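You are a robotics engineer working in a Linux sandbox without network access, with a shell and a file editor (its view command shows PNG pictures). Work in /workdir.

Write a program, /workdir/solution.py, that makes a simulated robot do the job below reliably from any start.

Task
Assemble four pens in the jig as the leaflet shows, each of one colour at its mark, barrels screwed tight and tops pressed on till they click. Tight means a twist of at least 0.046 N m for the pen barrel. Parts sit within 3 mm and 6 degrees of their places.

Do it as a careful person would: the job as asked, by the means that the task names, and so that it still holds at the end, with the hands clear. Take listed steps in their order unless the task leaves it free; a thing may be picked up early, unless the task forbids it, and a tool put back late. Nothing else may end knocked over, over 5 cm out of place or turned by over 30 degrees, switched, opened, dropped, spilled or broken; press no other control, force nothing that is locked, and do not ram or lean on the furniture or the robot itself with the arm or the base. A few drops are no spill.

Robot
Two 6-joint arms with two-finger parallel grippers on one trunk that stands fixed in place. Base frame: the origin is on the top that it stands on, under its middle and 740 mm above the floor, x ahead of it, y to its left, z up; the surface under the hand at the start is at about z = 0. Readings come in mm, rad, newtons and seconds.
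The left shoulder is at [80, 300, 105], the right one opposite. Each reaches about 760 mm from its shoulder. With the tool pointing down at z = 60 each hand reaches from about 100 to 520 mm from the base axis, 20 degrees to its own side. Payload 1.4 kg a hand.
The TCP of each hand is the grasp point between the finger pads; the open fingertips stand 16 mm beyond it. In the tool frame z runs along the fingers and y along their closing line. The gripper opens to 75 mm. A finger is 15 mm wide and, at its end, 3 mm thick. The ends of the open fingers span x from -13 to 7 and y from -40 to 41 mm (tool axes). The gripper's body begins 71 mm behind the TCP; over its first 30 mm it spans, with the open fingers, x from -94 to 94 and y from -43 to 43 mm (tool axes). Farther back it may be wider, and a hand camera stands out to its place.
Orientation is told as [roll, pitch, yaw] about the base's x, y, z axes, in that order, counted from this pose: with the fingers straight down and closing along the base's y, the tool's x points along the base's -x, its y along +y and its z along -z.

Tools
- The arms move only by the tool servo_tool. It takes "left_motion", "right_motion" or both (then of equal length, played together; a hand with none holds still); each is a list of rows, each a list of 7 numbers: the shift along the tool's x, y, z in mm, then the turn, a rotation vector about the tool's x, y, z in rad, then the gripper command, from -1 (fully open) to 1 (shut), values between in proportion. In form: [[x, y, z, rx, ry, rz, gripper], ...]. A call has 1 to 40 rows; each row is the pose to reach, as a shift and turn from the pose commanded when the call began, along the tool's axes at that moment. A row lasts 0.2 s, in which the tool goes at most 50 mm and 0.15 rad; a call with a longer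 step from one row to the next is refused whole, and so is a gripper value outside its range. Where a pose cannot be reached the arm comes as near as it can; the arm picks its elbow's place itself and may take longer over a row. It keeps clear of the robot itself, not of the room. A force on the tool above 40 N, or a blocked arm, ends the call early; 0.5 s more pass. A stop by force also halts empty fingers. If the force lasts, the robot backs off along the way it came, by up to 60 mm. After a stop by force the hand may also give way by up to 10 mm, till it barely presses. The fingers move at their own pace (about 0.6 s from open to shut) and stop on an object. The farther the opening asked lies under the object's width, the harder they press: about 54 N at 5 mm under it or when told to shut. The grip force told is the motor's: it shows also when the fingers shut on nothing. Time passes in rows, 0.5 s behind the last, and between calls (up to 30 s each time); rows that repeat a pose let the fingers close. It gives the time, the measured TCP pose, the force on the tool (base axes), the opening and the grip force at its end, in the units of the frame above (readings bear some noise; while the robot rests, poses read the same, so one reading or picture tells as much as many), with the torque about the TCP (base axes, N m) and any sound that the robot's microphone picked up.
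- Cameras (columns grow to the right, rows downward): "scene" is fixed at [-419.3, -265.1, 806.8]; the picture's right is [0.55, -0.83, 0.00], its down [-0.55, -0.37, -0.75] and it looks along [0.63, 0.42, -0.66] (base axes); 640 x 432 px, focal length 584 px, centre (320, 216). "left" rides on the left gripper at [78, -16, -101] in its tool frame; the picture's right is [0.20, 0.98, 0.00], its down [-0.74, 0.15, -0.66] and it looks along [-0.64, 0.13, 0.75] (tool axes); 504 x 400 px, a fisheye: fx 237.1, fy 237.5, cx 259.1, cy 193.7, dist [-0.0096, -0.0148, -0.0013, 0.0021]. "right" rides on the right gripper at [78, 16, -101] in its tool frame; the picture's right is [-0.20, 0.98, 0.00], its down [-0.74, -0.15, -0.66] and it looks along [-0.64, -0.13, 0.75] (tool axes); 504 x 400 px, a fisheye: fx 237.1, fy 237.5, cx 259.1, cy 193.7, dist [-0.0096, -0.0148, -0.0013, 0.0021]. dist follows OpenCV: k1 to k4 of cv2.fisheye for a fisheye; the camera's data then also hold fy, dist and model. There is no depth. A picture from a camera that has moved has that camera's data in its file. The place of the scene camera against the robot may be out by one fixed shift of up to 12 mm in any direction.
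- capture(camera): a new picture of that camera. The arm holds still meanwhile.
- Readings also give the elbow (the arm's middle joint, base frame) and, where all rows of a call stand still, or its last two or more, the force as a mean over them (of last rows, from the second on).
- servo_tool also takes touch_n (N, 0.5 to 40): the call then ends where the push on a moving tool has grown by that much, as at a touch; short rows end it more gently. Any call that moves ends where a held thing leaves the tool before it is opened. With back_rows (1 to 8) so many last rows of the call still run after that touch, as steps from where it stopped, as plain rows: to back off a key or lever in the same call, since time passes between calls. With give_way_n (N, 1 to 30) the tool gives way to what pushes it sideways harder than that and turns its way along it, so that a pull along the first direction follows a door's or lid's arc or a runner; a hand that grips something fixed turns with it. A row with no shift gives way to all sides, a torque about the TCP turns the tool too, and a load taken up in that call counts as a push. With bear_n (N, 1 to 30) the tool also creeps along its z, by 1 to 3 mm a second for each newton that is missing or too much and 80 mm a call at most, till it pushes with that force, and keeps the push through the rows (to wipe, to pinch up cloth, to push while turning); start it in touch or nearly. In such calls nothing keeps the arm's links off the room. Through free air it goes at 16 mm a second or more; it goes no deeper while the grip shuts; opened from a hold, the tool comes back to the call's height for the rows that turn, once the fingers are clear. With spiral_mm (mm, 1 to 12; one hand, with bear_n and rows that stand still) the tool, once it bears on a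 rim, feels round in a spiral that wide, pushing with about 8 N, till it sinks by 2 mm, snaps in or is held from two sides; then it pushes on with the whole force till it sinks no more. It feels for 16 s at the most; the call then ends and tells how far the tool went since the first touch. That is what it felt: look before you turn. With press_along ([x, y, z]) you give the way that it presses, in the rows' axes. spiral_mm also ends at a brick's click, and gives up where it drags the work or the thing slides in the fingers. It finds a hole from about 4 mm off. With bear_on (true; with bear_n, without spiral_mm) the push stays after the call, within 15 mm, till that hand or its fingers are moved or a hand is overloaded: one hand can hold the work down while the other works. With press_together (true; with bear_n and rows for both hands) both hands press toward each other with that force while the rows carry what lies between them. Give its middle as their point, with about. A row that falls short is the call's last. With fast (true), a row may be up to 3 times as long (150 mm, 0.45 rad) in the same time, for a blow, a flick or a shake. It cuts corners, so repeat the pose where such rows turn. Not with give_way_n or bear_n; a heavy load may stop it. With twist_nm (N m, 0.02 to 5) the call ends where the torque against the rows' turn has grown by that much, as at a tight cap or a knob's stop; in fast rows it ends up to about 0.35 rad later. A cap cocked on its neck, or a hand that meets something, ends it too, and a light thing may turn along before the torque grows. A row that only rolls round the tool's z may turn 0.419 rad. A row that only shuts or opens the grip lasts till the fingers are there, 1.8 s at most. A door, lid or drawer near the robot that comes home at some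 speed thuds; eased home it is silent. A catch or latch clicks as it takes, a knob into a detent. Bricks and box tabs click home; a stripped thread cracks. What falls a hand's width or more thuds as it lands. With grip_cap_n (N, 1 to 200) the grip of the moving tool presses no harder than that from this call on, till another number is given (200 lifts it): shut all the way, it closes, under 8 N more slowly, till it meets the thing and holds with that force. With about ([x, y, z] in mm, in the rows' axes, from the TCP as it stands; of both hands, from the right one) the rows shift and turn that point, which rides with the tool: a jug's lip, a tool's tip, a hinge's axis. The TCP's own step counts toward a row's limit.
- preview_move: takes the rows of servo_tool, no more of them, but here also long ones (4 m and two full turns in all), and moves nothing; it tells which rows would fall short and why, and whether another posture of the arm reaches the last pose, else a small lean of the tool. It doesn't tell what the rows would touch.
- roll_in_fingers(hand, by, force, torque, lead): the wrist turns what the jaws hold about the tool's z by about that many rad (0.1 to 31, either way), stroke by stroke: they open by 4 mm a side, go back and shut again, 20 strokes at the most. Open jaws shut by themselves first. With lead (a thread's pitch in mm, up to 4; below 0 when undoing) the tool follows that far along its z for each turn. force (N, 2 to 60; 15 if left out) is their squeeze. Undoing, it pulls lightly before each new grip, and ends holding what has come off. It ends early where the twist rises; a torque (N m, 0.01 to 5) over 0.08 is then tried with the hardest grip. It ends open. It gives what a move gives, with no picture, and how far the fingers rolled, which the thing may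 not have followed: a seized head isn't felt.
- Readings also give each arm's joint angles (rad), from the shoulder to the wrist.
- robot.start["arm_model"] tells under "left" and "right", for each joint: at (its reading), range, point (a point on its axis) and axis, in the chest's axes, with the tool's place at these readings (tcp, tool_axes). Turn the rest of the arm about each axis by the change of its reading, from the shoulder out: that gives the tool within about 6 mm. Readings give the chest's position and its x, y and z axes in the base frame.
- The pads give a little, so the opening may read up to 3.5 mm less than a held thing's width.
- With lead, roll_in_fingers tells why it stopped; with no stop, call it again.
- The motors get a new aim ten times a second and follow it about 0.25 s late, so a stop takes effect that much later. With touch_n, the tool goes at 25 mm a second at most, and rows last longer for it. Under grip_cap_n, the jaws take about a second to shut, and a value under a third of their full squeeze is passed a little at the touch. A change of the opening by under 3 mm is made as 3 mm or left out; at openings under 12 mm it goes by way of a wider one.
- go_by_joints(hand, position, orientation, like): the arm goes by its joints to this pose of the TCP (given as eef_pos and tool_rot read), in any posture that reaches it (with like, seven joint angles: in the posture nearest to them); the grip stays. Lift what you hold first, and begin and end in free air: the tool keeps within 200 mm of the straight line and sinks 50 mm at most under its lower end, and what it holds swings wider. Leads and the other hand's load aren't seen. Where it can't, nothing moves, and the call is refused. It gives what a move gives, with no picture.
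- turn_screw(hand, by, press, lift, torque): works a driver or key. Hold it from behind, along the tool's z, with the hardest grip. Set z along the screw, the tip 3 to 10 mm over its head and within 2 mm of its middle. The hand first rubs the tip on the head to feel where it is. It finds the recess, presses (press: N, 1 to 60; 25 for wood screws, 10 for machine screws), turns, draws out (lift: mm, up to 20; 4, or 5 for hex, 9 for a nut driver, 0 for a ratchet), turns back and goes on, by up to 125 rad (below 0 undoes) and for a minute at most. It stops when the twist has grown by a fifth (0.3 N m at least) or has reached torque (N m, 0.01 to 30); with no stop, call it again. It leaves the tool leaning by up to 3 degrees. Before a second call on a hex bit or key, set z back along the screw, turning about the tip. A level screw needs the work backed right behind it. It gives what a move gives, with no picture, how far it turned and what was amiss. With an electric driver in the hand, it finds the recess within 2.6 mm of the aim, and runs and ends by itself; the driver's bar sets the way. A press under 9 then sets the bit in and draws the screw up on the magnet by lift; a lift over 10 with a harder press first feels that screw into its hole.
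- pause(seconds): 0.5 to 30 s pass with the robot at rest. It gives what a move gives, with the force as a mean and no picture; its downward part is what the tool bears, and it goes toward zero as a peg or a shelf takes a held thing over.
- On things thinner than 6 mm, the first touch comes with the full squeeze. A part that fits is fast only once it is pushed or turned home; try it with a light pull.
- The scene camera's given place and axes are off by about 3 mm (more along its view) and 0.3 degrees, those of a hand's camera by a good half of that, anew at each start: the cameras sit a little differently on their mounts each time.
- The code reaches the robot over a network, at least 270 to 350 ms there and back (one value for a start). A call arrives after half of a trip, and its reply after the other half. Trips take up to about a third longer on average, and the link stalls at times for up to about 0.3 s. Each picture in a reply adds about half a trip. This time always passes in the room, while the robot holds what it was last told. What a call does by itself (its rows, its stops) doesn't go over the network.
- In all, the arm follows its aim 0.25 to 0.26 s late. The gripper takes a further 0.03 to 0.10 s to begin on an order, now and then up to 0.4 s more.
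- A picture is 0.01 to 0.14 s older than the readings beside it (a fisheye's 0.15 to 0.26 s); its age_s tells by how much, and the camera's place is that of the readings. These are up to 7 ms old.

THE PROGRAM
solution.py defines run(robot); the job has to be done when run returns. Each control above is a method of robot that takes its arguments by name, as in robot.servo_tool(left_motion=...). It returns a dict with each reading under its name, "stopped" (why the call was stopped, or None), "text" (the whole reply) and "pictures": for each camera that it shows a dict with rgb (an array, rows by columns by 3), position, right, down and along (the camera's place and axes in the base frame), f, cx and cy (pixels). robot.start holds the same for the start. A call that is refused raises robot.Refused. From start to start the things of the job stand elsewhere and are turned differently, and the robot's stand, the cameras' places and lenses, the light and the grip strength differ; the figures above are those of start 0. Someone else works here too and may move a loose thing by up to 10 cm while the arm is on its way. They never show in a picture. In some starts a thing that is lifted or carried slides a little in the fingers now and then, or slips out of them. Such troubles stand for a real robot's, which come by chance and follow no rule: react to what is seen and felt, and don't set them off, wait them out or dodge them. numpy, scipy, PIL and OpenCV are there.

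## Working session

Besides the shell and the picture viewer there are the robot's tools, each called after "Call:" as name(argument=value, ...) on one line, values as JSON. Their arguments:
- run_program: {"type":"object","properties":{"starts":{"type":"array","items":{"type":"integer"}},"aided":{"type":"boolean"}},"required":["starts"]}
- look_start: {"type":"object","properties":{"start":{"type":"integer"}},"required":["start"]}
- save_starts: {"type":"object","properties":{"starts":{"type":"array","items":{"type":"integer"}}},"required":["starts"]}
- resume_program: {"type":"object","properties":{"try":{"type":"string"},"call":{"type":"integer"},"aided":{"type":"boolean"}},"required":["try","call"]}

Start 0 reads:
time: 0.0
left_eef_pos: [397.0, 293.6, 117.4]
left_tool_rot: [-0.012, 0.003, 0.004]
left_wrist_force: [-1.2, 0.1, -0.6]
left_ft_torque: [-0.02, 0.0, -0.01]
left_grip_width: 75.0
left_gripper_force: 0.1
left_joint angles: [0.01, 0.429, 0.0, 1.332, 1.384, 1.559, 0.014]
left_elbow: [190.0, 298.9, 344.9]
right_eef_pos: [397.5, -295.3, 124.8]
right_tool_rot: [0.009, 0.012, -0.005]
right_wrist_force: [-0.4, 0.0, -0.3]
right_ft_torque: [0.03, -0.05, 0.0]
right_grip_width: 75.0
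right_gripper_force: 0.1
right_joint angles: [0.009, 0.442, 0.0, 1.286, 1.424, 1.562, 0.012]
right_elbow: [193.1, -299.0, 343.9]
chest position: [-0.0, -0.1, 105.2]
chest axes: [[1.0, 0.0, 0.0], [0.0, 1.0, 0.0], [0.0, 0.0, 1.0]]
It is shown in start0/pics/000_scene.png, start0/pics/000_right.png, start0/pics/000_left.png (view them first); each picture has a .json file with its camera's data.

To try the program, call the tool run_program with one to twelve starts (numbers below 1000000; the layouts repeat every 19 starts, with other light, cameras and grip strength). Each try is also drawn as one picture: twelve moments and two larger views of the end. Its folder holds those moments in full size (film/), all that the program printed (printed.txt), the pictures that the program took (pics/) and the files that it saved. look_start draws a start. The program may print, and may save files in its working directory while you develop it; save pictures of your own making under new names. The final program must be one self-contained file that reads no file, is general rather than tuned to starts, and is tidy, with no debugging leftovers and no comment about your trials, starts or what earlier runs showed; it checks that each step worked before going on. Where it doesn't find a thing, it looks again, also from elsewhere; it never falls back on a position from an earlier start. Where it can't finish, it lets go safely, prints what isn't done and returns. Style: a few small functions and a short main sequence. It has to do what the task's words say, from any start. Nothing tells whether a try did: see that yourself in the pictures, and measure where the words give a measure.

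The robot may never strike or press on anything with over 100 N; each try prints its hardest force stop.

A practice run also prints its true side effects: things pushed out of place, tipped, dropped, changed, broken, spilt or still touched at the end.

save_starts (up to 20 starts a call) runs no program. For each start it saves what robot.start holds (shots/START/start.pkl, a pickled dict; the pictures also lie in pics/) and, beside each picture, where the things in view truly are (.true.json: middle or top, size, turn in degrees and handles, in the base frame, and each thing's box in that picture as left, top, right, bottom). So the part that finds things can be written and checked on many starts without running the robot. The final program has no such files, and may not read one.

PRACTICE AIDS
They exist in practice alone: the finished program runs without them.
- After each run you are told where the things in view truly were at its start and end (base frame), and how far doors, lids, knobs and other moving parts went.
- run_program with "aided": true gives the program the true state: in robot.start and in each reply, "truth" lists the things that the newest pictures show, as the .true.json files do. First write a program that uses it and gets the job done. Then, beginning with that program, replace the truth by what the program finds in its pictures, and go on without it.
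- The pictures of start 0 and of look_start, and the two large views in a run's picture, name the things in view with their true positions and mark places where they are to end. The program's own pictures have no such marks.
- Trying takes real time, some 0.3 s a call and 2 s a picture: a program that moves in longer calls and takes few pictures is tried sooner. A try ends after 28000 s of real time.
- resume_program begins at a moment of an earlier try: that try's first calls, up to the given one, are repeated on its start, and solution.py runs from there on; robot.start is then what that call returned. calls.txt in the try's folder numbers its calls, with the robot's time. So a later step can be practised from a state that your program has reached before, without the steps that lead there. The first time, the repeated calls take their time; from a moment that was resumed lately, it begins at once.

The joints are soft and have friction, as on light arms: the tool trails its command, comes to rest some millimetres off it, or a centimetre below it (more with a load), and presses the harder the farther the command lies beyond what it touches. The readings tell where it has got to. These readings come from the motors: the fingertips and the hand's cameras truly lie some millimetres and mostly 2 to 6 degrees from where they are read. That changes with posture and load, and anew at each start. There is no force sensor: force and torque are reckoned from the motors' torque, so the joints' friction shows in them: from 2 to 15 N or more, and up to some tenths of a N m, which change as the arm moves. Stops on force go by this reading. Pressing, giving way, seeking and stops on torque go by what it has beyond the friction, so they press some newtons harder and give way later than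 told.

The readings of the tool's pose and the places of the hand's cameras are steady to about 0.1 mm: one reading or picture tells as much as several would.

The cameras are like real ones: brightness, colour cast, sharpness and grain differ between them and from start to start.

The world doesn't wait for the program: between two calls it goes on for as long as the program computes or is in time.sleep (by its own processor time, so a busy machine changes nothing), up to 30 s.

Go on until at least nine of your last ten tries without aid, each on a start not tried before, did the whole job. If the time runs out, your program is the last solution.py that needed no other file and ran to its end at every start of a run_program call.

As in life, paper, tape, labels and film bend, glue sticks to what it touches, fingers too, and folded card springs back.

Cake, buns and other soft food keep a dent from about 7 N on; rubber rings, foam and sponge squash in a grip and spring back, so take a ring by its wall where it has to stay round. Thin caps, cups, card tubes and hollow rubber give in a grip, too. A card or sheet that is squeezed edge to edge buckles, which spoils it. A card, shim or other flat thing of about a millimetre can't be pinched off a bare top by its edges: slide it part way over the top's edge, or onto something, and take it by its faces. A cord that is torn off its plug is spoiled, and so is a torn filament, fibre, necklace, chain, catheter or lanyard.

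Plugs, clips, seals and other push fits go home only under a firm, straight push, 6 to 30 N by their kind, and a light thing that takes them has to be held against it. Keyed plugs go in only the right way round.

```bash
cd /workdir; ls -laR . | head -50; cat start0/pics/*.json; nproc; python3 -V; pip list 2>/dev/null
```

```text
.:
total 16
drwxr-xr-x  4 agent agent 4096 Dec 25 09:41 .
drwxr-xr-x 22 root  root  4096 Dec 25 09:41 ..
drwxr-xr-x  2 agent agent 4096 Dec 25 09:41 pics
drwxr-xr-x  3 agent agent 4096 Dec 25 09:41 start0

./pics:
total 8
drwxr-xr-x 2 agent agent 4096 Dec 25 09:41 .
drwxr-xr-x 4 agent agent 4096 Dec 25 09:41 ..

./start0:
total 12
drwxr-xr-x 3 agent agent 4096 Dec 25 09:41 .
drwxr-xr-x 4 agent agent 4096 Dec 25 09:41 ..
drwxr-xr-x 2 agent agent 4096 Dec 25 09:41 pics

./start0/pics:
total 964
drwxr-xr-x 2 agent agent   4096 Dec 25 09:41 .
drwxr-xr-x 3 agent agent   4096 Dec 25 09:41 ..
-rw-r--r-- 1 agent agent    274 Jan  1  1970 000_left.json
-rw-r--r-- 1 agent agent 253772 Jan  1  1970 000_left.png
-rw-r--r-- 1 agent agent    275 Jan  1  1970 000_right.json
-rw-r--r-- 1 agent agent 269728 Jan  1  1970 000_right.png
-rw-r--r-- 1 agent agent    197 Jan  1  1970 000_scene.json
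-rw-r--r-- 1 agent agent 438846 Jan  1  1970 000_scene.png
{"position": [319.9, 279.7, 218.5], "right": [-0.2063, 0.9784, -0.0131], "down": [0.7403, 0.1648, 0.6518], "along": [0.6398, 0.1248, -0.7583], "f": 237.1, "cx": 259.1, "cy": 193.7, "fy": 237.5, "dist": [-0.0096, -0.0148, -0.0013, 0.0021], "model": "fisheye", "age_s": 0.234}{"position": [321.9, -280.8, 225.6], "right": [0.2079, 0.9781, 0.0058], "down": [0.7452, -0.1622, 0.6468], "along": [0.6336, -0.1302, -0.7626], "f": 237.1, "cx": 259.1, "cy": 193.7, "fy": 237.5, "dist": [-0.0096, -0.0148, -0.0013, 0.0021], "model": "fisheye", "age_s": 0.227}{"position": [-419.3, -265.1, 806.8], "right": [0.5535, -0.8329, 0.0], "down": [-0.5499, -0.3654, -0.7511], "along": [0.6255, 0.4157, -0.6602], "f": 584.1, "cx": 320.0, "cy": 216.0, "age_s": 0.016}2
Python 3.13.15
```

View /workdir/start0/pics/000_scene.png

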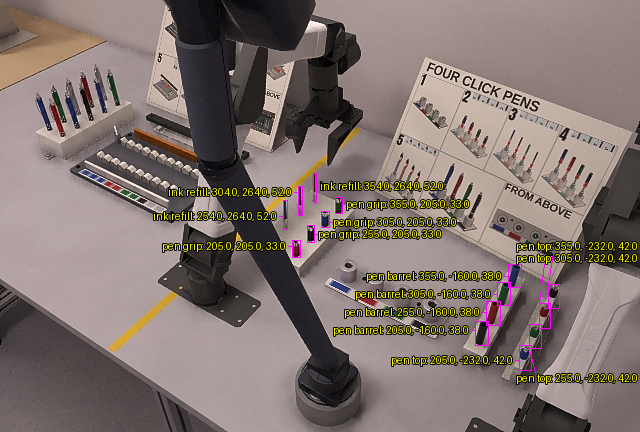

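View /workdir/start0/pics/000_right.png

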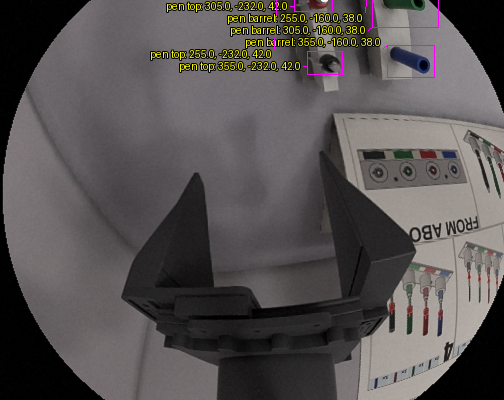

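View /workdir/start0/pics/000_left.png

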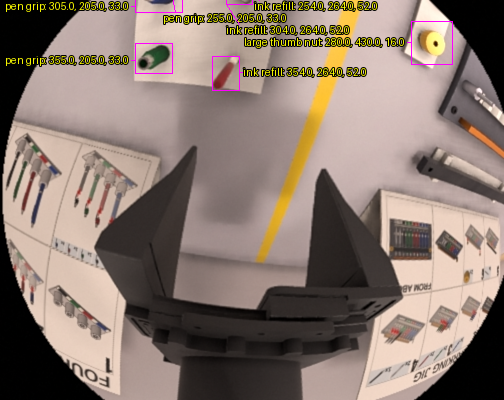

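Call:
save_starts(starts=[0,1,2,3,4,5,6,7,8,9,10,11,12,13,14,15,16,17,18])

```text
shots/0: start.pkl, pics/000_scene.true.json, pics/000_right.true.json, pics/000_left.true.json
shots/1: start.pkl, pics/000_scene.true.json, pics/000_right.true.json, pics/000_left.true.json
shots/2: start.pkl, pics/000_scene.true.json, pics/000_right.true.json, pics/000_left.true.json
shots/3: start.pkl, pics/000_scene.true.json, pics/000_right.true.json, pics/000_left.true.json
shots/4: start.pkl, pics/000_scene.true.json, pics/000_right.true.json, pics/000_left.true.json
shots/5: start.pkl, pics/000_scene.true.json, pics/000_right.true.json, pics/000_left.true.json
shots/6: start.pkl, pics/000_scene.true.json, pics/000_right.true.json, pics/000_left.true.json
shots/7: start.pkl, pics/000_scene.true.json, pics/000_right.true.json, pics/000_left.true.json
shots/8: start.pkl, pics/000_scene.true.json, pics/000_right.true.json, pics/000_left.true.json
shots/9: start.pkl, pics/000_scene.true.json, pics/000_right.true.json, pics/000_left.true.json
shots/10: start.pkl, pics/000_scene.true.json, pics/000_right.true.json, pics/000_left.true.json
shots/11: start.pkl, pics/000_scene.true.json, pics/000_right.true.json, pics/000_left.true.json
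shots/12: start.pkl, pics/000_scene.true.json, pics/000_right.true.json, pics/000_left.true.json
shots/13: start.pkl, pics/000_scene.true.json, pics/000_right.true.json, pics/000_left.true.json
shots/14: start.pkl, pics/000_scene.true.json, pics/000_right.true.json, pics/000_left.true.json
shots/15: start.pkl, pics/000_scene.true.json, pics/000_right.true.json, pics/000_left.true.json
shots/16: start.pkl, pics/000_scene.true.json, pics/000_right.true.json, pics/000_left.true.json
shots/17: start.pkl, pics/000_scene.true.json, pics/000_right.true.json, pics/000_left.true.json
shots/18: start.pkl, pics/000_scene.true.json, pics/000_right.true.json, pics/000_left.true.json
```

```bash
cd /workdir; ls -R shots | head -30; cat shots/0/pics/*scene*.true.json; python3 -c "
import pickle
d=pickle.load(open('shots/0/start.pkl','rb'))
for k,v in d.items():
    if k!='pictures': print(k,':',v)
"; python3 -c "import cv2,scipy,numpy;print(cv2.__version__,scipy.__version__,numpy.__version__)"; python3 -c "import matplotlib, torch"; free -g
```

```text
shots:
0
1
10
11
12
13
14
15
16
17
18
2
3
4
5
6
7
8
9

shots/0:
pics
start.pkl

shots/0/pics:
000_left.json
000_left.png
000_left.true.json
000_right.json
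{"time_s": 0.0, "things": [{"name": "pen grip", "centre": [305.0, 205.0, 33.0], "size": [13.0, 15.0, 60.0], "yaw": -90.0, "tilt": 0, "foot_top_z": [3.0, 63.0], "box": [321, 211, 329, 227]}, {"name": "ink refill", "centre": [254.0, 264.0, 52.0], "size": [6.0, 6.0, 98.0], "yaw": -90.0, "tilt": 1, "foot_top_z": [3.0, 101.0], "box": [283, 200, 287, 229]}, {"name": "pen grip", "centre": [205.0, 205.0, 33.0], "size": [13.0, 15.0, 60.0], "yaw": -80.0, "tilt": 0, "foot_top_z": [3.0, 63.0], "box": [292, 240, 300, 257]}, {"name": "ink refill", "centre": [354.0, 264.0, 52.0], "size": [6.0, 6.0, 98.0], "yaw": -90.0, "tilt": 1, "foot_top_z": [3.0, 101.0], "box": [313, 173, 316, 202]}, {"name": "pen grip", "centre": [355.0, 205.0, 33.0], "size": [13.0, 15.0, 60.0], "yaw": -70.0, "tilt": 0, "foot_top_z": [3.0, 63.0], "box": [335, 197, 342, 213]}, {"name": "pen grip", "centre": [255.0, 205.0, 33.0], "size": [13.0, 15.0, 60.0], "yaw": -60.0, "tilt": 0, "foot_top_z": [3.0, 63.0], "box": [307, 225, 314, 242]}, {"name": "ink refill", "centre": [304.0, 264.0, 52.0], "size": [6.0, 6.0, 98.0], "yaw": -90.0, "tilt": 1, "foot_top_z": [3.0, 101.0], "box": [298, 186, 302, 215]}, {"name": "pen barrel", "centre": [355.0, -160.0, 38.0], "size": [14.0, 14.0, 70.0], "yaw": -90.0, "tilt": 0, "foot_top_z": [3.0, 73.0], "box": [508, 264, 521, 287]}, {"name": "pen top", "centre": [205.0, -232.0, 42.0], "size": [17.0, 13.0, 54.0], "yaw": -90.0, "tilt": 0, "foot_top_z": [15.0, 69.0], "box": [519, 345, 531, 370]}, {"name": "pen barrel", "centre": [255.0, -160.0, 38.0], "size": [14.0, 14.0, 70.0], "yaw": -90.0, "tilt": 0, "foot_top_z": [3.0, 73.0], "box": [486, 301, 500, 325]}, {"name": "pen top", "centre": [305.0, -232.0, 42.0], "size": [17.0, 13.0, 54.0], "yaw": -90.0, "tilt": 0, "foot_top_z": [15.0, 69.0],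 "box": [539, 303, 550, 328]}, {"name": "pen barrel", "centre": [305.0, -160.0, 38.0], "size": [14.0, 14.0, 70.0], "yaw": -90.0, "tilt": 0, "foot_top_z": [3.0, 73.0], "box": [497, 282, 510, 305]}, {"name": "pen top", "centre": [255.0, -232.0, 42.0], "size": [17.0, 13.0, 54.0], "yaw": -90.0, "tilt": 0, "foot_top_z": [15.0, 69.0], "box": [529, 324, 541, 348]}, {"name": "pen barrel", "centre": [205.0, -160.0, 38.0], "size": [14.0, 14.0, 70.0], "yaw": -90.0, "tilt": 0, "foot_top_z": [3.0, 73.0], "box": [475, 321, 488, 345]}, {"name": "pen top", "centre": [355.0, -232.0, 42.0], "size": [17.0, 13.0, 54.0], "yaw": -90.0, "tilt": 0, "foot_top_z": [15.0, 69.0], "box": [548, 284, 559, 308]}, {"name": "large thumb nut", "centre": [280.0, 430.0, 16.0], "size": [25.0, 25.0, 15.0], "yaw": 90.0, "tilt": 0, "foot_top_z": [8.0, 23.0]}]}stopped : None
text : time: 0.0
left_eef_pos: [397.0, 293.6, 117.4]
left_tool_rot: [-0.012, 0.003, 0.004]
left_wrist_force: [-1.2, 0.1, -0.6]
left_ft_torque: [-0.02, 0.0, -0.01]
left_grip_width: 75.0
left_gripper_force: 0.1
left_joint angles: [0.01, 0.429, 0.0, 1.332, 1.384, 1.559, 0.014]
left_elbow: [190.0, 298.9, 344.9]
right_eef_pos: [397.5, -295.3, 124.8]
right_tool_rot: [0.009, 0.012, -0.005]
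right_wrist_force: [-0.4, 0.0, -0.3]
right_ft_torque: [0.03, -0.05, 0.0]
right_grip_width: 75.0
right_gripper_force: 0.1
right_joint angles: [0.009, 0.442, 0.0, 1.286, 1.424, 1.562, 0.012]
right_elbow: [193.1, -299.0, 343.9]
chest position: [-0.0, -0.1, 105.2]
chest axes: [[1.0, 0.0, 0.0], [0.0, 1.0, 0.0], [0.0, 0.0, 1.0]]
time : 0.0
left_eef_pos : [397.0, 293.6, 117.4]
left_tool_rot : [-0.012, 0.003, 0.004]
left_wrist_force : [-1.2, 0.1, -0.6]
left_ft_torque : [-0.02, 0.0, -0.01]
left_grip_width : 75.0
left_gripper_force : 0.1
left_joint angles : [0.01, 0.429, 0.0, 1.332, 1.384, 1.559, 0.014]
left_elbow : [190.0, 298.9, 344.9]
right_eef_pos : [397.5, -295.3, 124.8]
right_tool_rot : [0.009, 0.012, -0.005]
right_wrist_force : [-0.4, 0.0, -0.3]
right_ft_torque : [0.03, -0.05, 0.0]
right_grip_width : 75.0
right_gripper_force : 0.1
right_joint angles : [0.009, 0.442, 0.0, 1.286, 1.424, 1.562, 0.012]
right_elbow : [193.1, -299.0, 343.9]
chest position : [-0.0, -0.1, 105.2]
chest axes : [[1.0, 0.0, 0.0], [0.0, 1.0, 0.0], [0.0, 0.0, 1.0]]
arm_model : {'left': {'at': [0.01065, 0.42953, 0.0, 1.33204, 1.3837, 1.55788, 0.01449], 'range': [[-2.58309, 3.01942], [-1.53589, 2.05949], [0.0, 0.0], [0.03491, 3.05433], [-1.53589, 1.53589], [0.03491, 3.10669], [-2.05949, 2.05949]], 'point': [[60.0, 300.0, -40.9], [80.0, 299.8, 0.0], [80.0, 299.8, 0.0], [189.9, 298.6, 240.1], [441.9, 295.9, 252.5], [481.1, 295.5, 178.4], [441.5, 295.5, 143.2]], 'axis': [[0.0, 0.0, -1.0], [0.0107, 0.9999, 0.0], [0.0, 0.0, 0.0], [0.0107, 0.9999, 0.0], [0.0107, 0.9999, 0.0], [0.9999, -0.0107, -0.0036], [0.0037, 0.0129, 0.9999]], 'slides': [False, False, False, False, False, False, False], 'tcp': [397.0, 293.6, 12.4], 'tool_axes': [[-1.0, -0.0038, 0.0038], [-0.0039, 0.9999, -0.0129], [-0.0037, -0.0129, -0.9999]]},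 'right': {'at': [0.00855, 0.44174, 0.0, 1.28701, 1.42471, 1.56137, 0.01309], 'range': [[-2.58309, 3.01942], [-1.53589, 2.05949], [0.0, 0.0], [0.03491, 3.05433], [-1.53589, 1.53589], [0.03491, 3.10669], [-2.05949, 2.05949]], 'point': [[60.0, -300.0, -40.9], [80.0, -299.8, 0.0], [80.0, -299.8, 0.0], [192.8, -298.8, 238.7], [444.2, -296.7, 259.4], [482.9, -296.4, 185.0], [442.9, -296.4, 150.2]], 'axis': [[0.0, 0.0, 1.0], [-0.0086, 1.0, 0.0], [0.0, 0.0, 0.0], [-0.0086, 1.0, 0.0], [-0.0086, 1.0, 0.0], [-0.9999, -0.0086, 0.0117], [-0.0118, 0.0093, -0.9999]], 'slides': [False, False, False, False, False, False, False], 'tcp': [397.4, -295.0, 19.7], 'tool_axes': [[-0.9999, 0.0045, 0.0118], [0.0046, 0.9999, 0.0093], [-0.0118, 0.0093, -0.9999]]}}
4.12.0 1.16.1 2.3.5
               total        used        free      shared  buff/cache   available
Mem:               3           0           3           0           0           3
Swap:              0           0           0Traceback (most recent call last):
  File "<string>", line 1, in <module>
    import matplotlib, torch
ModuleNotFoundError: No module named 'matplotlib'
```

```bash
cd /workdir; python3 -c "
import pickle,json,numpy as np
from PIL import Image
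ims=[]
for s in range(19):
    d=pickle.load(open(f'shots/{s}/start.pkl','rb'))
    ims.append(d['pictures']['scene']['rgb'])
    t=json.load(open(f'shots/{s}/pics/000_scene.true.json'))
    print(s,d['left_eef_pos'],d['right_eef_pos'],d['pictures']['scene']['position'],d['chest position'])
    for n in sorted(set(x['name'] for x in t['things'])):
        print('   ',n,sorted([(*x['centre'],x.get('yaw'),x.get('tilt')) for x in t['things'] if x['name']==n]))
for k in range(0,19,6):
    g=ims[k:k+6]
    while len(g)<6: g.append(np.zeros_like(g[0]))
    Image.fromarray(np.vstack([np.hstack(g[i:i+2]) for i in (0,2,4)])).save(f'/tmp/m{k}.png')
Image.fromarray(ims[0][40:420,260:640]).resize((1520,1520),Image.LANCZOS).save('/tmp/z.png')
"
```

```text
0 [397.0, 293.6, 117.4] [397.5, -295.3, 124.8] [-419.3 -265.1  806.8] [-0.0, -0.1, 105.2]
    ink refill [(254.0, 264.0, 52.0, -90.0, 1), (304.0, 264.0, 52.0, -90.0, 1), (354.0, 264.0, 52.0, -90.0, 1)]
    large thumb nut [(280.0, 430.0, 16.0, 90.0, 0)]
    pen barrel [(205.0, -160.0, 38.0, -90.0, 0), (255.0, -160.0, 38.0, -90.0, 0), (305.0, -160.0, 38.0, -90.0, 0), (355.0, -160.0, 38.0, -90.0, 0)]
    pen grip [(205.0, 205.0, 33.0, -80.0, 0), (255.0, 205.0, 33.0, -60.0, 0), (305.0, 205.0, 33.0, -90.0, 0), (355.0, 205.0, 33.0, -70.0, 0)]
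    pen top [(205.0, -232.0, 42.0, -90.0, 0), (255.0, -232.0, 42.0, -90.0, 0), (305.0, -232.0, 42.0, -90.0, 0), (355.0, -232.0, 42.0, -90.0, 0)]
1 [397.4, 294.3, 117.4] [398.6, -294.9, 124.4] [ -75.8    9.5 1144.8] [0.1, 0.0, 105.2]
    ink refill [(254.0, 264.0, 52.0, -90.0, 1), (304.0, 264.0, 52.0, -90.0, 1), (354.0, 264.0, 52.0, -90.0, 1)]
    large thumb nut [(280.0, 430.0, 16.0, 90.0, 0)]
    pen barrel [(205.0, -160.0, 38.0, -90.0, 0), (255.0, -160.0, 38.0, -90.0, 0), (305.0, -160.0, 38.0, -90.0, 0), (355.0, -160.0, 38.0, -90.0, 0)]
    pen grip [(205.0, 205.0, 33.0, -80.0, 0), (255.0, 205.0, 33.0, -60.0, 0), (305.0, 205.0, 33.0, -90.0, 0), (355.0, 205.0, 33.0, -70.0, 0)]
    pen top [(205.0, -232.0, 42.0, -90.0, 0), (255.0, -232.0, 42.0, -90.0, 0), (305.0, -232.0, 42.0, -90.0, 0), (355.0, -232.0, 42.0, -90.0, 0)]
2 [397.6, 293.7, 117.7] [397.5, -294.8, 124.7] [-248.1 -135.2  967.3] [-0.0, 0.0, 104.9]
    ink refill [(254.0, 214.0, 52.0, -90.0, 1), (304.0, 214.0, 52.0, -90.0, 1), (354.0, 214.0, 52.0, -90.0, 1), (404.0, 214.0, 52.0, -90.0, 1)]
    pen barrel [(255.0, -210.0, 38.0, -90.0, 0), (305.0, -210.0, 38.0, -90.0, 0), (355.0, -210.0, 38.0, -90.0, 0), (405.0, -210.0, 38.0, -90.0, 0)]
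    pen grip [(255.0, 155.0, 33.0, -80.0, 0), (305.0, 155.0, 33.0, -60.0, 0), (355.0, 155.0, 33.0, -90.0, 0), (405.0, 155.0, 33.0, -70.0, 0)]
    pen top [(255.0, -282.0, 42.0, -90.0, 0), (305.0, -282.0, 42.0, -90.0, 0), (355.0, -282.0, 42.0, -90.0, 0), (405.0, -282.0, 42.0, -90.0, 0)]
3 [397.7, 293.7, 130.4] [397.5, -293.9, 125.1] [-526.5 1153.3 1021.5] [-0.1, -0.0, 104.9]
    ink refill [(204.0, 264.0, 52.0, -90.0, 1), (254.0, 264.0, 52.0, -90.0, 1), (304.0, 264.0, 52.0, -90.0, 1)]
    large thumb nut [(170.0, 430.0, 16.0, 90.0, 0), (230.0, 430.0, 16.0, 90.0, 0)]
    leaflet [(491.0, -51.0, 133.0, -87.0, 0)]
    pen barrel [(155.0, -160.0, 38.0, -90.0, 0), (205.0, -160.0, 38.0, -90.0, 0), (255.0, -160.0, 38.0, -90.0, 0), (305.0, -160.0, 38.0, -90.0, 0)]
    pen grip [(255.0, 205.0, 33.0, -90.0, 0), (305.0, 205.0, 33.0, -70.0, 0)]
    pen top [(155.0, -232.0, 42.0, -90.0, 0), (205.0, -232.0, 42.0, -90.0, 0), (255.0, -232.0, 42.0, -90.0, 0), (305.0, -232.0, 42.0, -90.0, 0)]
4 [397.8, 293.2, 116.5] [397.7, -294.6, 124.3] [-685.9 1217.5  421.7] [-0.0, -0.0, 105.1]
    ink refill [(254.0, 214.0, 52.0, -90.0, 1), (304.0, 214.0, 52.0, -90.0, 1), (354.0, 214.0, 52.0, -90.0, 1), (404.0, 214.0, 52.0, -90.0, 1)]
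    pen barrel [(255.0, -210.0, 38.0, -90.0, 0), (305.0, -210.0, 38.0, -90.0, 0), (355.0, -210.0, 38.0, -90.0, 0), (405.0, -210.0, 38.0, -90.0, 0)]
    pen grip [(255.0, 155.0, 33.0, -80.0, 0), (305.0, 155.0, 33.0, -60.0, 0), (355.0, 155.0, 33.0, -90.0, 0), (405.0, 155.0, 33.0, -70.0, 0)]
    pen top [(255.0, -282.0, 42.0, -90.0, 0), (305.0, -282.0, 42.0, -90.0, 0), (355.0, -282.0, 42.0, -90.0, 0), (405.0, -282.0, 42.0, -90.0, 0)]
5 [396.8, 294.2, 117.3] [398.3, -294.7, 124.5] [  39.9  195.2 1167.3] [0.0, -0.0, 105.2]
    ink refill [(254.0, 214.0, 52.0, -90.0, 1), (304.0, 214.0, 52.0, -90.0, 1), (354.0, 214.0, 52.0, -90.0, 1), (404.0, 214.0, 52.0, -90.0, 1)]
    pen barrel [(255.0, -210.0, 38.0, -90.0, 0), (305.0, -210.0, 38.0, -90.0, 0), (355.0, -210.0, 38.0, -90.0, 0), (405.0, -210.0, 38.0, -90.0, 0)]
    pen grip [(255.0, 155.0, 33.0, -80.0, 0), (305.0, 155.0, 33.0, -60.0, 0), (355.0, 155.0, 33.0, -90.0, 0), (405.0, 155.0, 33.0, -70.0, 0)]
    pen top [(255.0, -282.0, 42.0, -90.0, 0), (305.0, -282.0, 42.0, -90.0, 0), (355.0, -282.0, 42.0, -90.0, 0), (405.0, -282.0, 42.0, -90.0, 0)]
6 [396.6, 294.8, 107.6] [398.2, -293.9, 125.9] [-942.2 1772.3 1517.4] [-0.0, -0.1, 105.1]
    ink refill [(254.0, 364.0, 52.0, -90.0, 1), (304.0, 364.0, 52.0, -90.0, 1), (354.0, 364.0, 52.0, -90.0, 1), (404.0, 364.0, 52.0, -90.0, 1)]
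    pen barrel [(255.0, -60.0, 38.0, -90.0, 0), (305.0, -60.0, 38.0, -90.0, 0), (355.0, -60.0, 38.0, -90.0, 0), (405.0, -60.0, 38.0, -90.0, 0)]
    pen grip [(255.0, 305.0, 33.0, -80.0, 0), (305.0, 305.0, 33.0, -60.0, 0), (355.0, 305.0, 33.0, -90.0, 0), (405.0, 305.0, 33.0, -70.0, 0)]
    pen top [(255.0, -132.0, 42.0, -90.0, 0), (305.0, -132.0, 42.0, -90.0, 0), (355.0, -132.0, 42.0, -90.0, 0), (405.0, -132.0, 42.0, -90.0, 0)]
7 [397.6, 294.0, 117.2] [398.4, -294.0, 124.9] [-528.  1386.   473.2] [0.1, 0.1, 105.1]
    ink refill [(204.0, 264.0, 52.0, -90.0, 1), (254.0, 264.0, 52.0, -90.0, 1), (304.0, 264.0, 52.0, -90.0, 1), (354.0, 264.0, 52.0, -90.0, 1)]
    pen barrel [(205.0, -160.0, 38.0, -90.0, 0), (255.0, -160.0, 38.0, -90.0, 0), (305.0, -160.0, 38.0, -90.0, 0), (355.0, -160.0, 38.0, -90.0, 0)]
    pen grip [(205.0, 205.0, 33.0, -80.0, 0), (255.0, 205.0, 33.0, -60.0, 0), (305.0, 205.0, 33.0, -90.0, 0), (355.0, 205.0, 33.0, -70.0, 0)]
    pen top [(205.0, -232.0, 42.0, -90.0, 0), (255.0, -232.0, 42.0, -90.0, 0), (305.0, -232.0, 42.0, -90.0, 0), (355.0, -232.0, 42.0, -90.0, 0)]
8 [397.2, 293.9, 117.5] [397.7, -294.8, 125.1] [-14.7 798.5 982.6] [-0.1, -0.2, 104.9]
    ink refill [(254.0, 214.0, 52.0, -90.0, 1), (304.0, 214.0, 52.0, -90.0, 1), (354.0, 214.0, 52.0, -90.0, 1), (404.0, 214.0, 52.0, -90.0, 1)]
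    pen barrel [(255.0, -210.0, 38.0, -90.0, 0), (305.0, -210.0, 38.0, -90.0, 0), (355.0, -210.0, 38.0, -90.0, 0), (405.0, -210.0, 38.0, -90.0, 0)]
    pen grip [(255.0, 155.0, 33.0, -80.0, 0), (305.0, 155.0, 33.0, -60.0, 0), (355.0, 155.0, 33.0, -90.0, 0), (405.0, 155.0, 33.0, -70.0, 0)]
    pen top [(255.0, -282.0, 42.0, -90.0, 0), (305.0, -282.0, 42.0, -90.0, 0), (355.0, -282.0, 42.0, -90.0, 0), (405.0, -282.0, 42.0, -90.0, 0)]
9 [398.2, 294.1, 117.5] [398.0, -294.5, 124.9] [-240.3 -294.9  947.6] [0.0, -0.1, 104.9]
    ink refill [(204.0, 264.0, 52.0, -90.0, 1), (254.0, 264.0, 52.0, -90.0, 1), (304.0, 264.0, 52.0, -90.0, 1), (354.0, 264.0, 52.0, -90.0, 1)]
    pen barrel [(205.0, -160.0, 38.0, -90.0, 0), (255.0, -160.0, 38.0, -90.0, 0), (305.0, -160.0, 38.0, -90.0, 0), (355.0, -160.0, 38.0, -90.0, 0)]
    pen grip [(205.0, 205.0, 33.0, -80.0, 0), (255.0, 205.0, 33.0, -60.0, 0), (305.0, 205.0, 33.0, -90.0, 0), (355.0, 205.0, 33.0, -70.0, 0)]
    pen top [(205.0, -232.0, 42.0, -90.0, 0), (255.0, -232.0, 42.0, -90.0, 0), (305.0, -232.0, 42.0, -90.0, 0), (355.0, -232.0, 42.0, -90.0, 0)]
10 [397.8, 293.8, 130.4] [397.7, -293.8, 124.4] [-387.5 -371.6  830.9] [-0.1, 0.0, 104.9]
    ink refill [(154.0, 264.0, 52.0, -90.0, 1), (204.0, 264.0, 52.0, -90.0, 1), (254.0, 264.0, 52.0, -90.0, 1), (304.0, 264.0, 52.0, -90.0, 1)]
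    pen barrel [(155.0, -160.0, 38.0, -90.0, 0), (205.0, -160.0, 38.0, -90.0, 0), (255.0, -160.0, 38.0, -90.0, 0), (305.0, -160.0, 38.0, -90.0, 0)]
    pen grip [(155.0, 205.0, 33.0, -80.0, 0), (205.0, 205.0, 33.0, -60.0, 0), (255.0, 205.0, 33.0, -90.0, 0), (305.0, 205.0, 33.0, -70.0, 0)]
    pen top [(155.0, -232.0, 42.0, -90.0, 0), (205.0, -232.0, 42.0, -90.0, 0), (255.0, -232.0, 42.0, -90.0, 0), (305.0, -232.0, 42.0, -90.0, 0)]
11 [396.6, 294.0, 115.8] [398.9, -293.6, 124.4] [-231.8 -400.3  867.6] [-0.1, 0.1, 105.0]
    ink refill [(204.0, 264.0, 52.0, -90.0, 1), (254.0, 264.0, 52.0, -90.0, 1), (304.0, 264.0, 52.0, -90.0, 1), (354.0, 264.0, 52.0, -90.0, 1)]
    pen barrel [(205.0, -160.0, 38.0, -90.0, 0), (255.0, -160.0, 38.0, -90.0, 0), (305.0, -160.0, 38.0, -90.0, 0), (355.0, -160.0, 38.0, -90.0, 0)]
    pen grip [(205.0, 205.0, 33.0, -80.0, 0), (255.0, 205.0, 33.0, -60.0, 0), (305.0, 205.0, 33.0, -90.0, 0), (355.0, 205.0, 33.0, -70.0, 0)]
    pen top [(205.0, -232.0, 42.0, -90.0, 0), (255.0, -232.0, 42.0, -90.0, 0), (305.0, -232.0, 42.0, -90.0, 0), (355.0, -232.0, 42.0, -90.0, 0)]
12 [397.8, 293.6, 117.3] [398.0, -294.7, 124.4] [-165.5 1173.2  348.2] [-0.0, 0.0, 105.1]
    ink refill [(254.0, 264.0, 52.0, -90.0, 1), (304.0, 264.0, 52.0, -90.0, 1), (354.0, 264.0, 52.0, -90.0, 1), (404.0, 264.0, 52.0, -90.0, 1)]
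    pen barrel [(255.0, -160.0, 38.0, -90.0, 0), (305.0, -160.0, 38.0, -90.0, 0), (355.0, -160.0, 38.0, -90.0, 0), (405.0, -160.0, 38.0, -90.0, 0)]
    pen grip [(255.0, 205.0, 33.0, -80.0, 0), (305.0, 205.0, 33.0, -60.0, 0), (355.0, 205.0, 33.0, -90.0, 0), (405.0, 205.0, 33.0, -70.0, 0)]
    pen top [(255.0, -232.0, 42.0, -90.0, 0), (305.0, -232.0, 42.0, -90.0, 0), (355.0, -232.0, 42.0, -90.0, 0), (405.0, -232.0, 42.0, -90.0, 0)]
13 [397.1, 293.1, 117.3] [397.7, -294.8, 124.7] [ -85.3 -297.3 1027.6] [-0.0, 0.1, 105.0]
    ink refill [(204.0, 314.0, 52.0, -90.0, 1), (254.0, 314.0, 52.0, -90.0, 1), (304.0, 314.0, 52.0, -90.0, 1), (354.0, 314.0, 52.0, -90.0, 1)]
    pen barrel [(205.0, -110.0, 38.0, -90.0, 0), (255.0, -110.0, 38.0, -90.0, 0), (305.0, -110.0, 38.0, -90.0, 0), (355.0, -110.0, 38.0, -90.0, 0)]
    pen grip [(205.0, 255.0, 33.0, -80.0, 0), (255.0, 255.0, 33.0, -60.0, 0), (305.0, 255.0, 33.0, -90.0, 0), (355.0, 255.0, 33.0, -70.0, 0)]
    pen top [(205.0, -182.0, 42.0, -90.0, 0), (255.0, -182.0, 42.0, -90.0, 0), (305.0, -182.0, 42.0, -90.0, 0), (355.0, -182.0, 42.0, -90.0, 0)]
14 [397.6, 293.6, 117.6] [397.7, -294.3, 125.2] [ -51.8   97.  1179.8] [-0.1, 0.0, 105.0]
    ink refill [(254.0, 264.0, 52.0, -90.0, 1), (304.0, 264.0, 52.0, -90.0, 1), (354.0, 264.0, 52.0, -90.0, 1)]
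    large thumb nut [(280.0, 430.0, 16.0, 90.0, 0)]
    pen barrel [(205.0, -160.0, 38.0, -90.0, 0), (255.0, -160.0, 38.0, -90.0, 0), (305.0, -160.0, 38.0, -90.0, 0), (355.0, -160.0, 38.0, -90.0, 0)]
    pen grip [(205.0, 205.0, 33.0, -80.0, 0), (255.0, 205.0, 33.0, -60.0, 0), (305.0, 205.0, 33.0, -90.0, 0), (355.0, 205.0, 33.0, -70.0, 0)]
    pen top [(205.0, -232.0, 42.0, -90.0, 0), (255.0, -232.0, 42.0, -90.0, 0), (305.0, -232.0, 42.0, -90.0, 0), (355.0, -232.0, 42.0, -90.0, 0)]
15 [397.4, 294.8, 116.6] [397.7, -294.8, 124.8] [ -36.4  -54.6 1124.9] [-0.1, 0.0, 104.9]
    ink refill [(254.0, 214.0, 52.0, -90.0, 1), (304.0, 214.0, 52.0, -90.0, 1), (354.0, 214.0, 52.0, -90.0, 1), (404.0, 214.0, 52.0, -90.0, 1)]
    pen barrel [(255.0, -210.0, 38.0, -90.0, 0), (305.0, -210.0, 38.0, -90.0, 0), (355.0, -210.0, 38.0, -90.0, 0), (405.0, -210.0, 38.0, -90.0, 0)]
    pen grip [(255.0, 155.0, 33.0, -80.0, 0), (305.0, 155.0, 33.0, -60.0, 0), (355.0, 155.0, 33.0, -90.0, 0), (405.0, 155.0, 33.0, -70.0, 0)]
    pen top [(255.0, -282.0, 42.0, -90.0, 0), (305.0, -282.0, 42.0, -90.0, 0), (355.0, -282.0, 42.0, -90.0, 0), (405.0, -282.0, 42.0, -90.0, 0)]
16 [396.9, 293.8, 117.5] [398.3, -295.0, 124.5] [-475.5 1370.5 1353.9] [0.2, 0.0, 104.9]
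    ink refill [(254.0, 214.0, 52.0, -90.0, 1), (304.0, 214.0, 52.0, -90.0, 1), (354.0, 214.0, 52.0, -90.0, 1), (404.0, 214.0, 52.0, -90.0, 1)]
    pen barrel [(255.0, -210.0, 38.0, -90.0, 0), (305.0, -210.0, 38.0, -90.0, 0), (355.0, -210.0, 38.0, -90.0, 0), (405.0, -210.0, 38.0, -90.0, 0)]
    pen grip [(255.0, 155.0, 33.0, -80.0, 0), (305.0, 155.0, 33.0, -60.0, 0), (355.0, 155.0, 33.0, -90.0, 0), (405.0, 155.0, 33.0, -70.0, 0)]
    pen top [(255.0, -282.0, 42.0, -90.0, 0), (305.0, -282.0, 42.0, -90.0, 0), (355.0, -282.0, 42.0, -90.0, 0), (405.0, -282.0, 42.0, -90.0, 0)]
17 [398.1, 294.5, 117.4] [397.8, -294.5, 125.1] [-94.1 -14.3 613.6] [-0.1, -0.0, 104.9]
    ink refill [(254.0, 214.0, 52.0, -90.0, 1), (304.0, 214.0, 52.0, -90.0, 1), (354.0, 214.0, 52.0, -90.0, 1), (404.0, 214.0, 52.0, -90.0, 1)]
    pen barrel [(255.0, -210.0, 38.0, -90.0, 0), (305.0, -210.0, 38.0, -90.0, 0), (355.0, -210.0, 38.0, -90.0, 0), (405.0, -210.0, 38.0, -90.0, 0)]
    pen grip [(255.0, 155.0, 33.0, -80.0, 0), (305.0, 155.0, 33.0, -60.0, 0), (355.0, 155.0, 33.0, -90.0, 0), (405.0, 155.0, 33.0, -70.0, 0)]
    pen top [(255.0, -282.0, 42.0, -90.0, 0), (305.0, -282.0, 42.0, -90.0, 0), (355.0, -282.0, 42.0, -90.0, 0), (405.0, -282.0, 42.0, -90.0, 0)]
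18 [397.7, 294.1, 107.4] [397.5, -294.4, 124.4] [-252.8 -259.3  949.5] [0.0, 0.0, 105.0]
    ink refill [(204.0, 264.0, 52.0, -90.0, 1), (254.0, 264.0, 52.0, -90.0, 1), (304.0, 264.0, 52.0, -90.0, 1), (354.0, 264.0, 52.0, -90.0, 1)]
    pen barrel [(205.0, -160.0, 38.0, -90.0, 0), (255.0, -160.0, 38.0, -90.0, 0), (305.0, -160.0, 38.0, -90.0, 0), (355.0, -160.0, 38.0, -90.0, 0)]
    pen grip [(205.0, 205.0, 33.0, -80.0, 0), (255.0, 205.0, 33.0, -60.0, 0), (305.0, 205.0, 33.0, -90.0, 0), (355.0, 205.0, 33.0, -70.0, 0)]
    pen top [(205.0, -232.0, 42.0, -90.0, 0), (255.0, -232.0, 42.0, -90.0, 0), (305.0, -232.0, 42.0, -90.0, 0), (355.0, -232.0, 42.0, -90.0, 0)]
```

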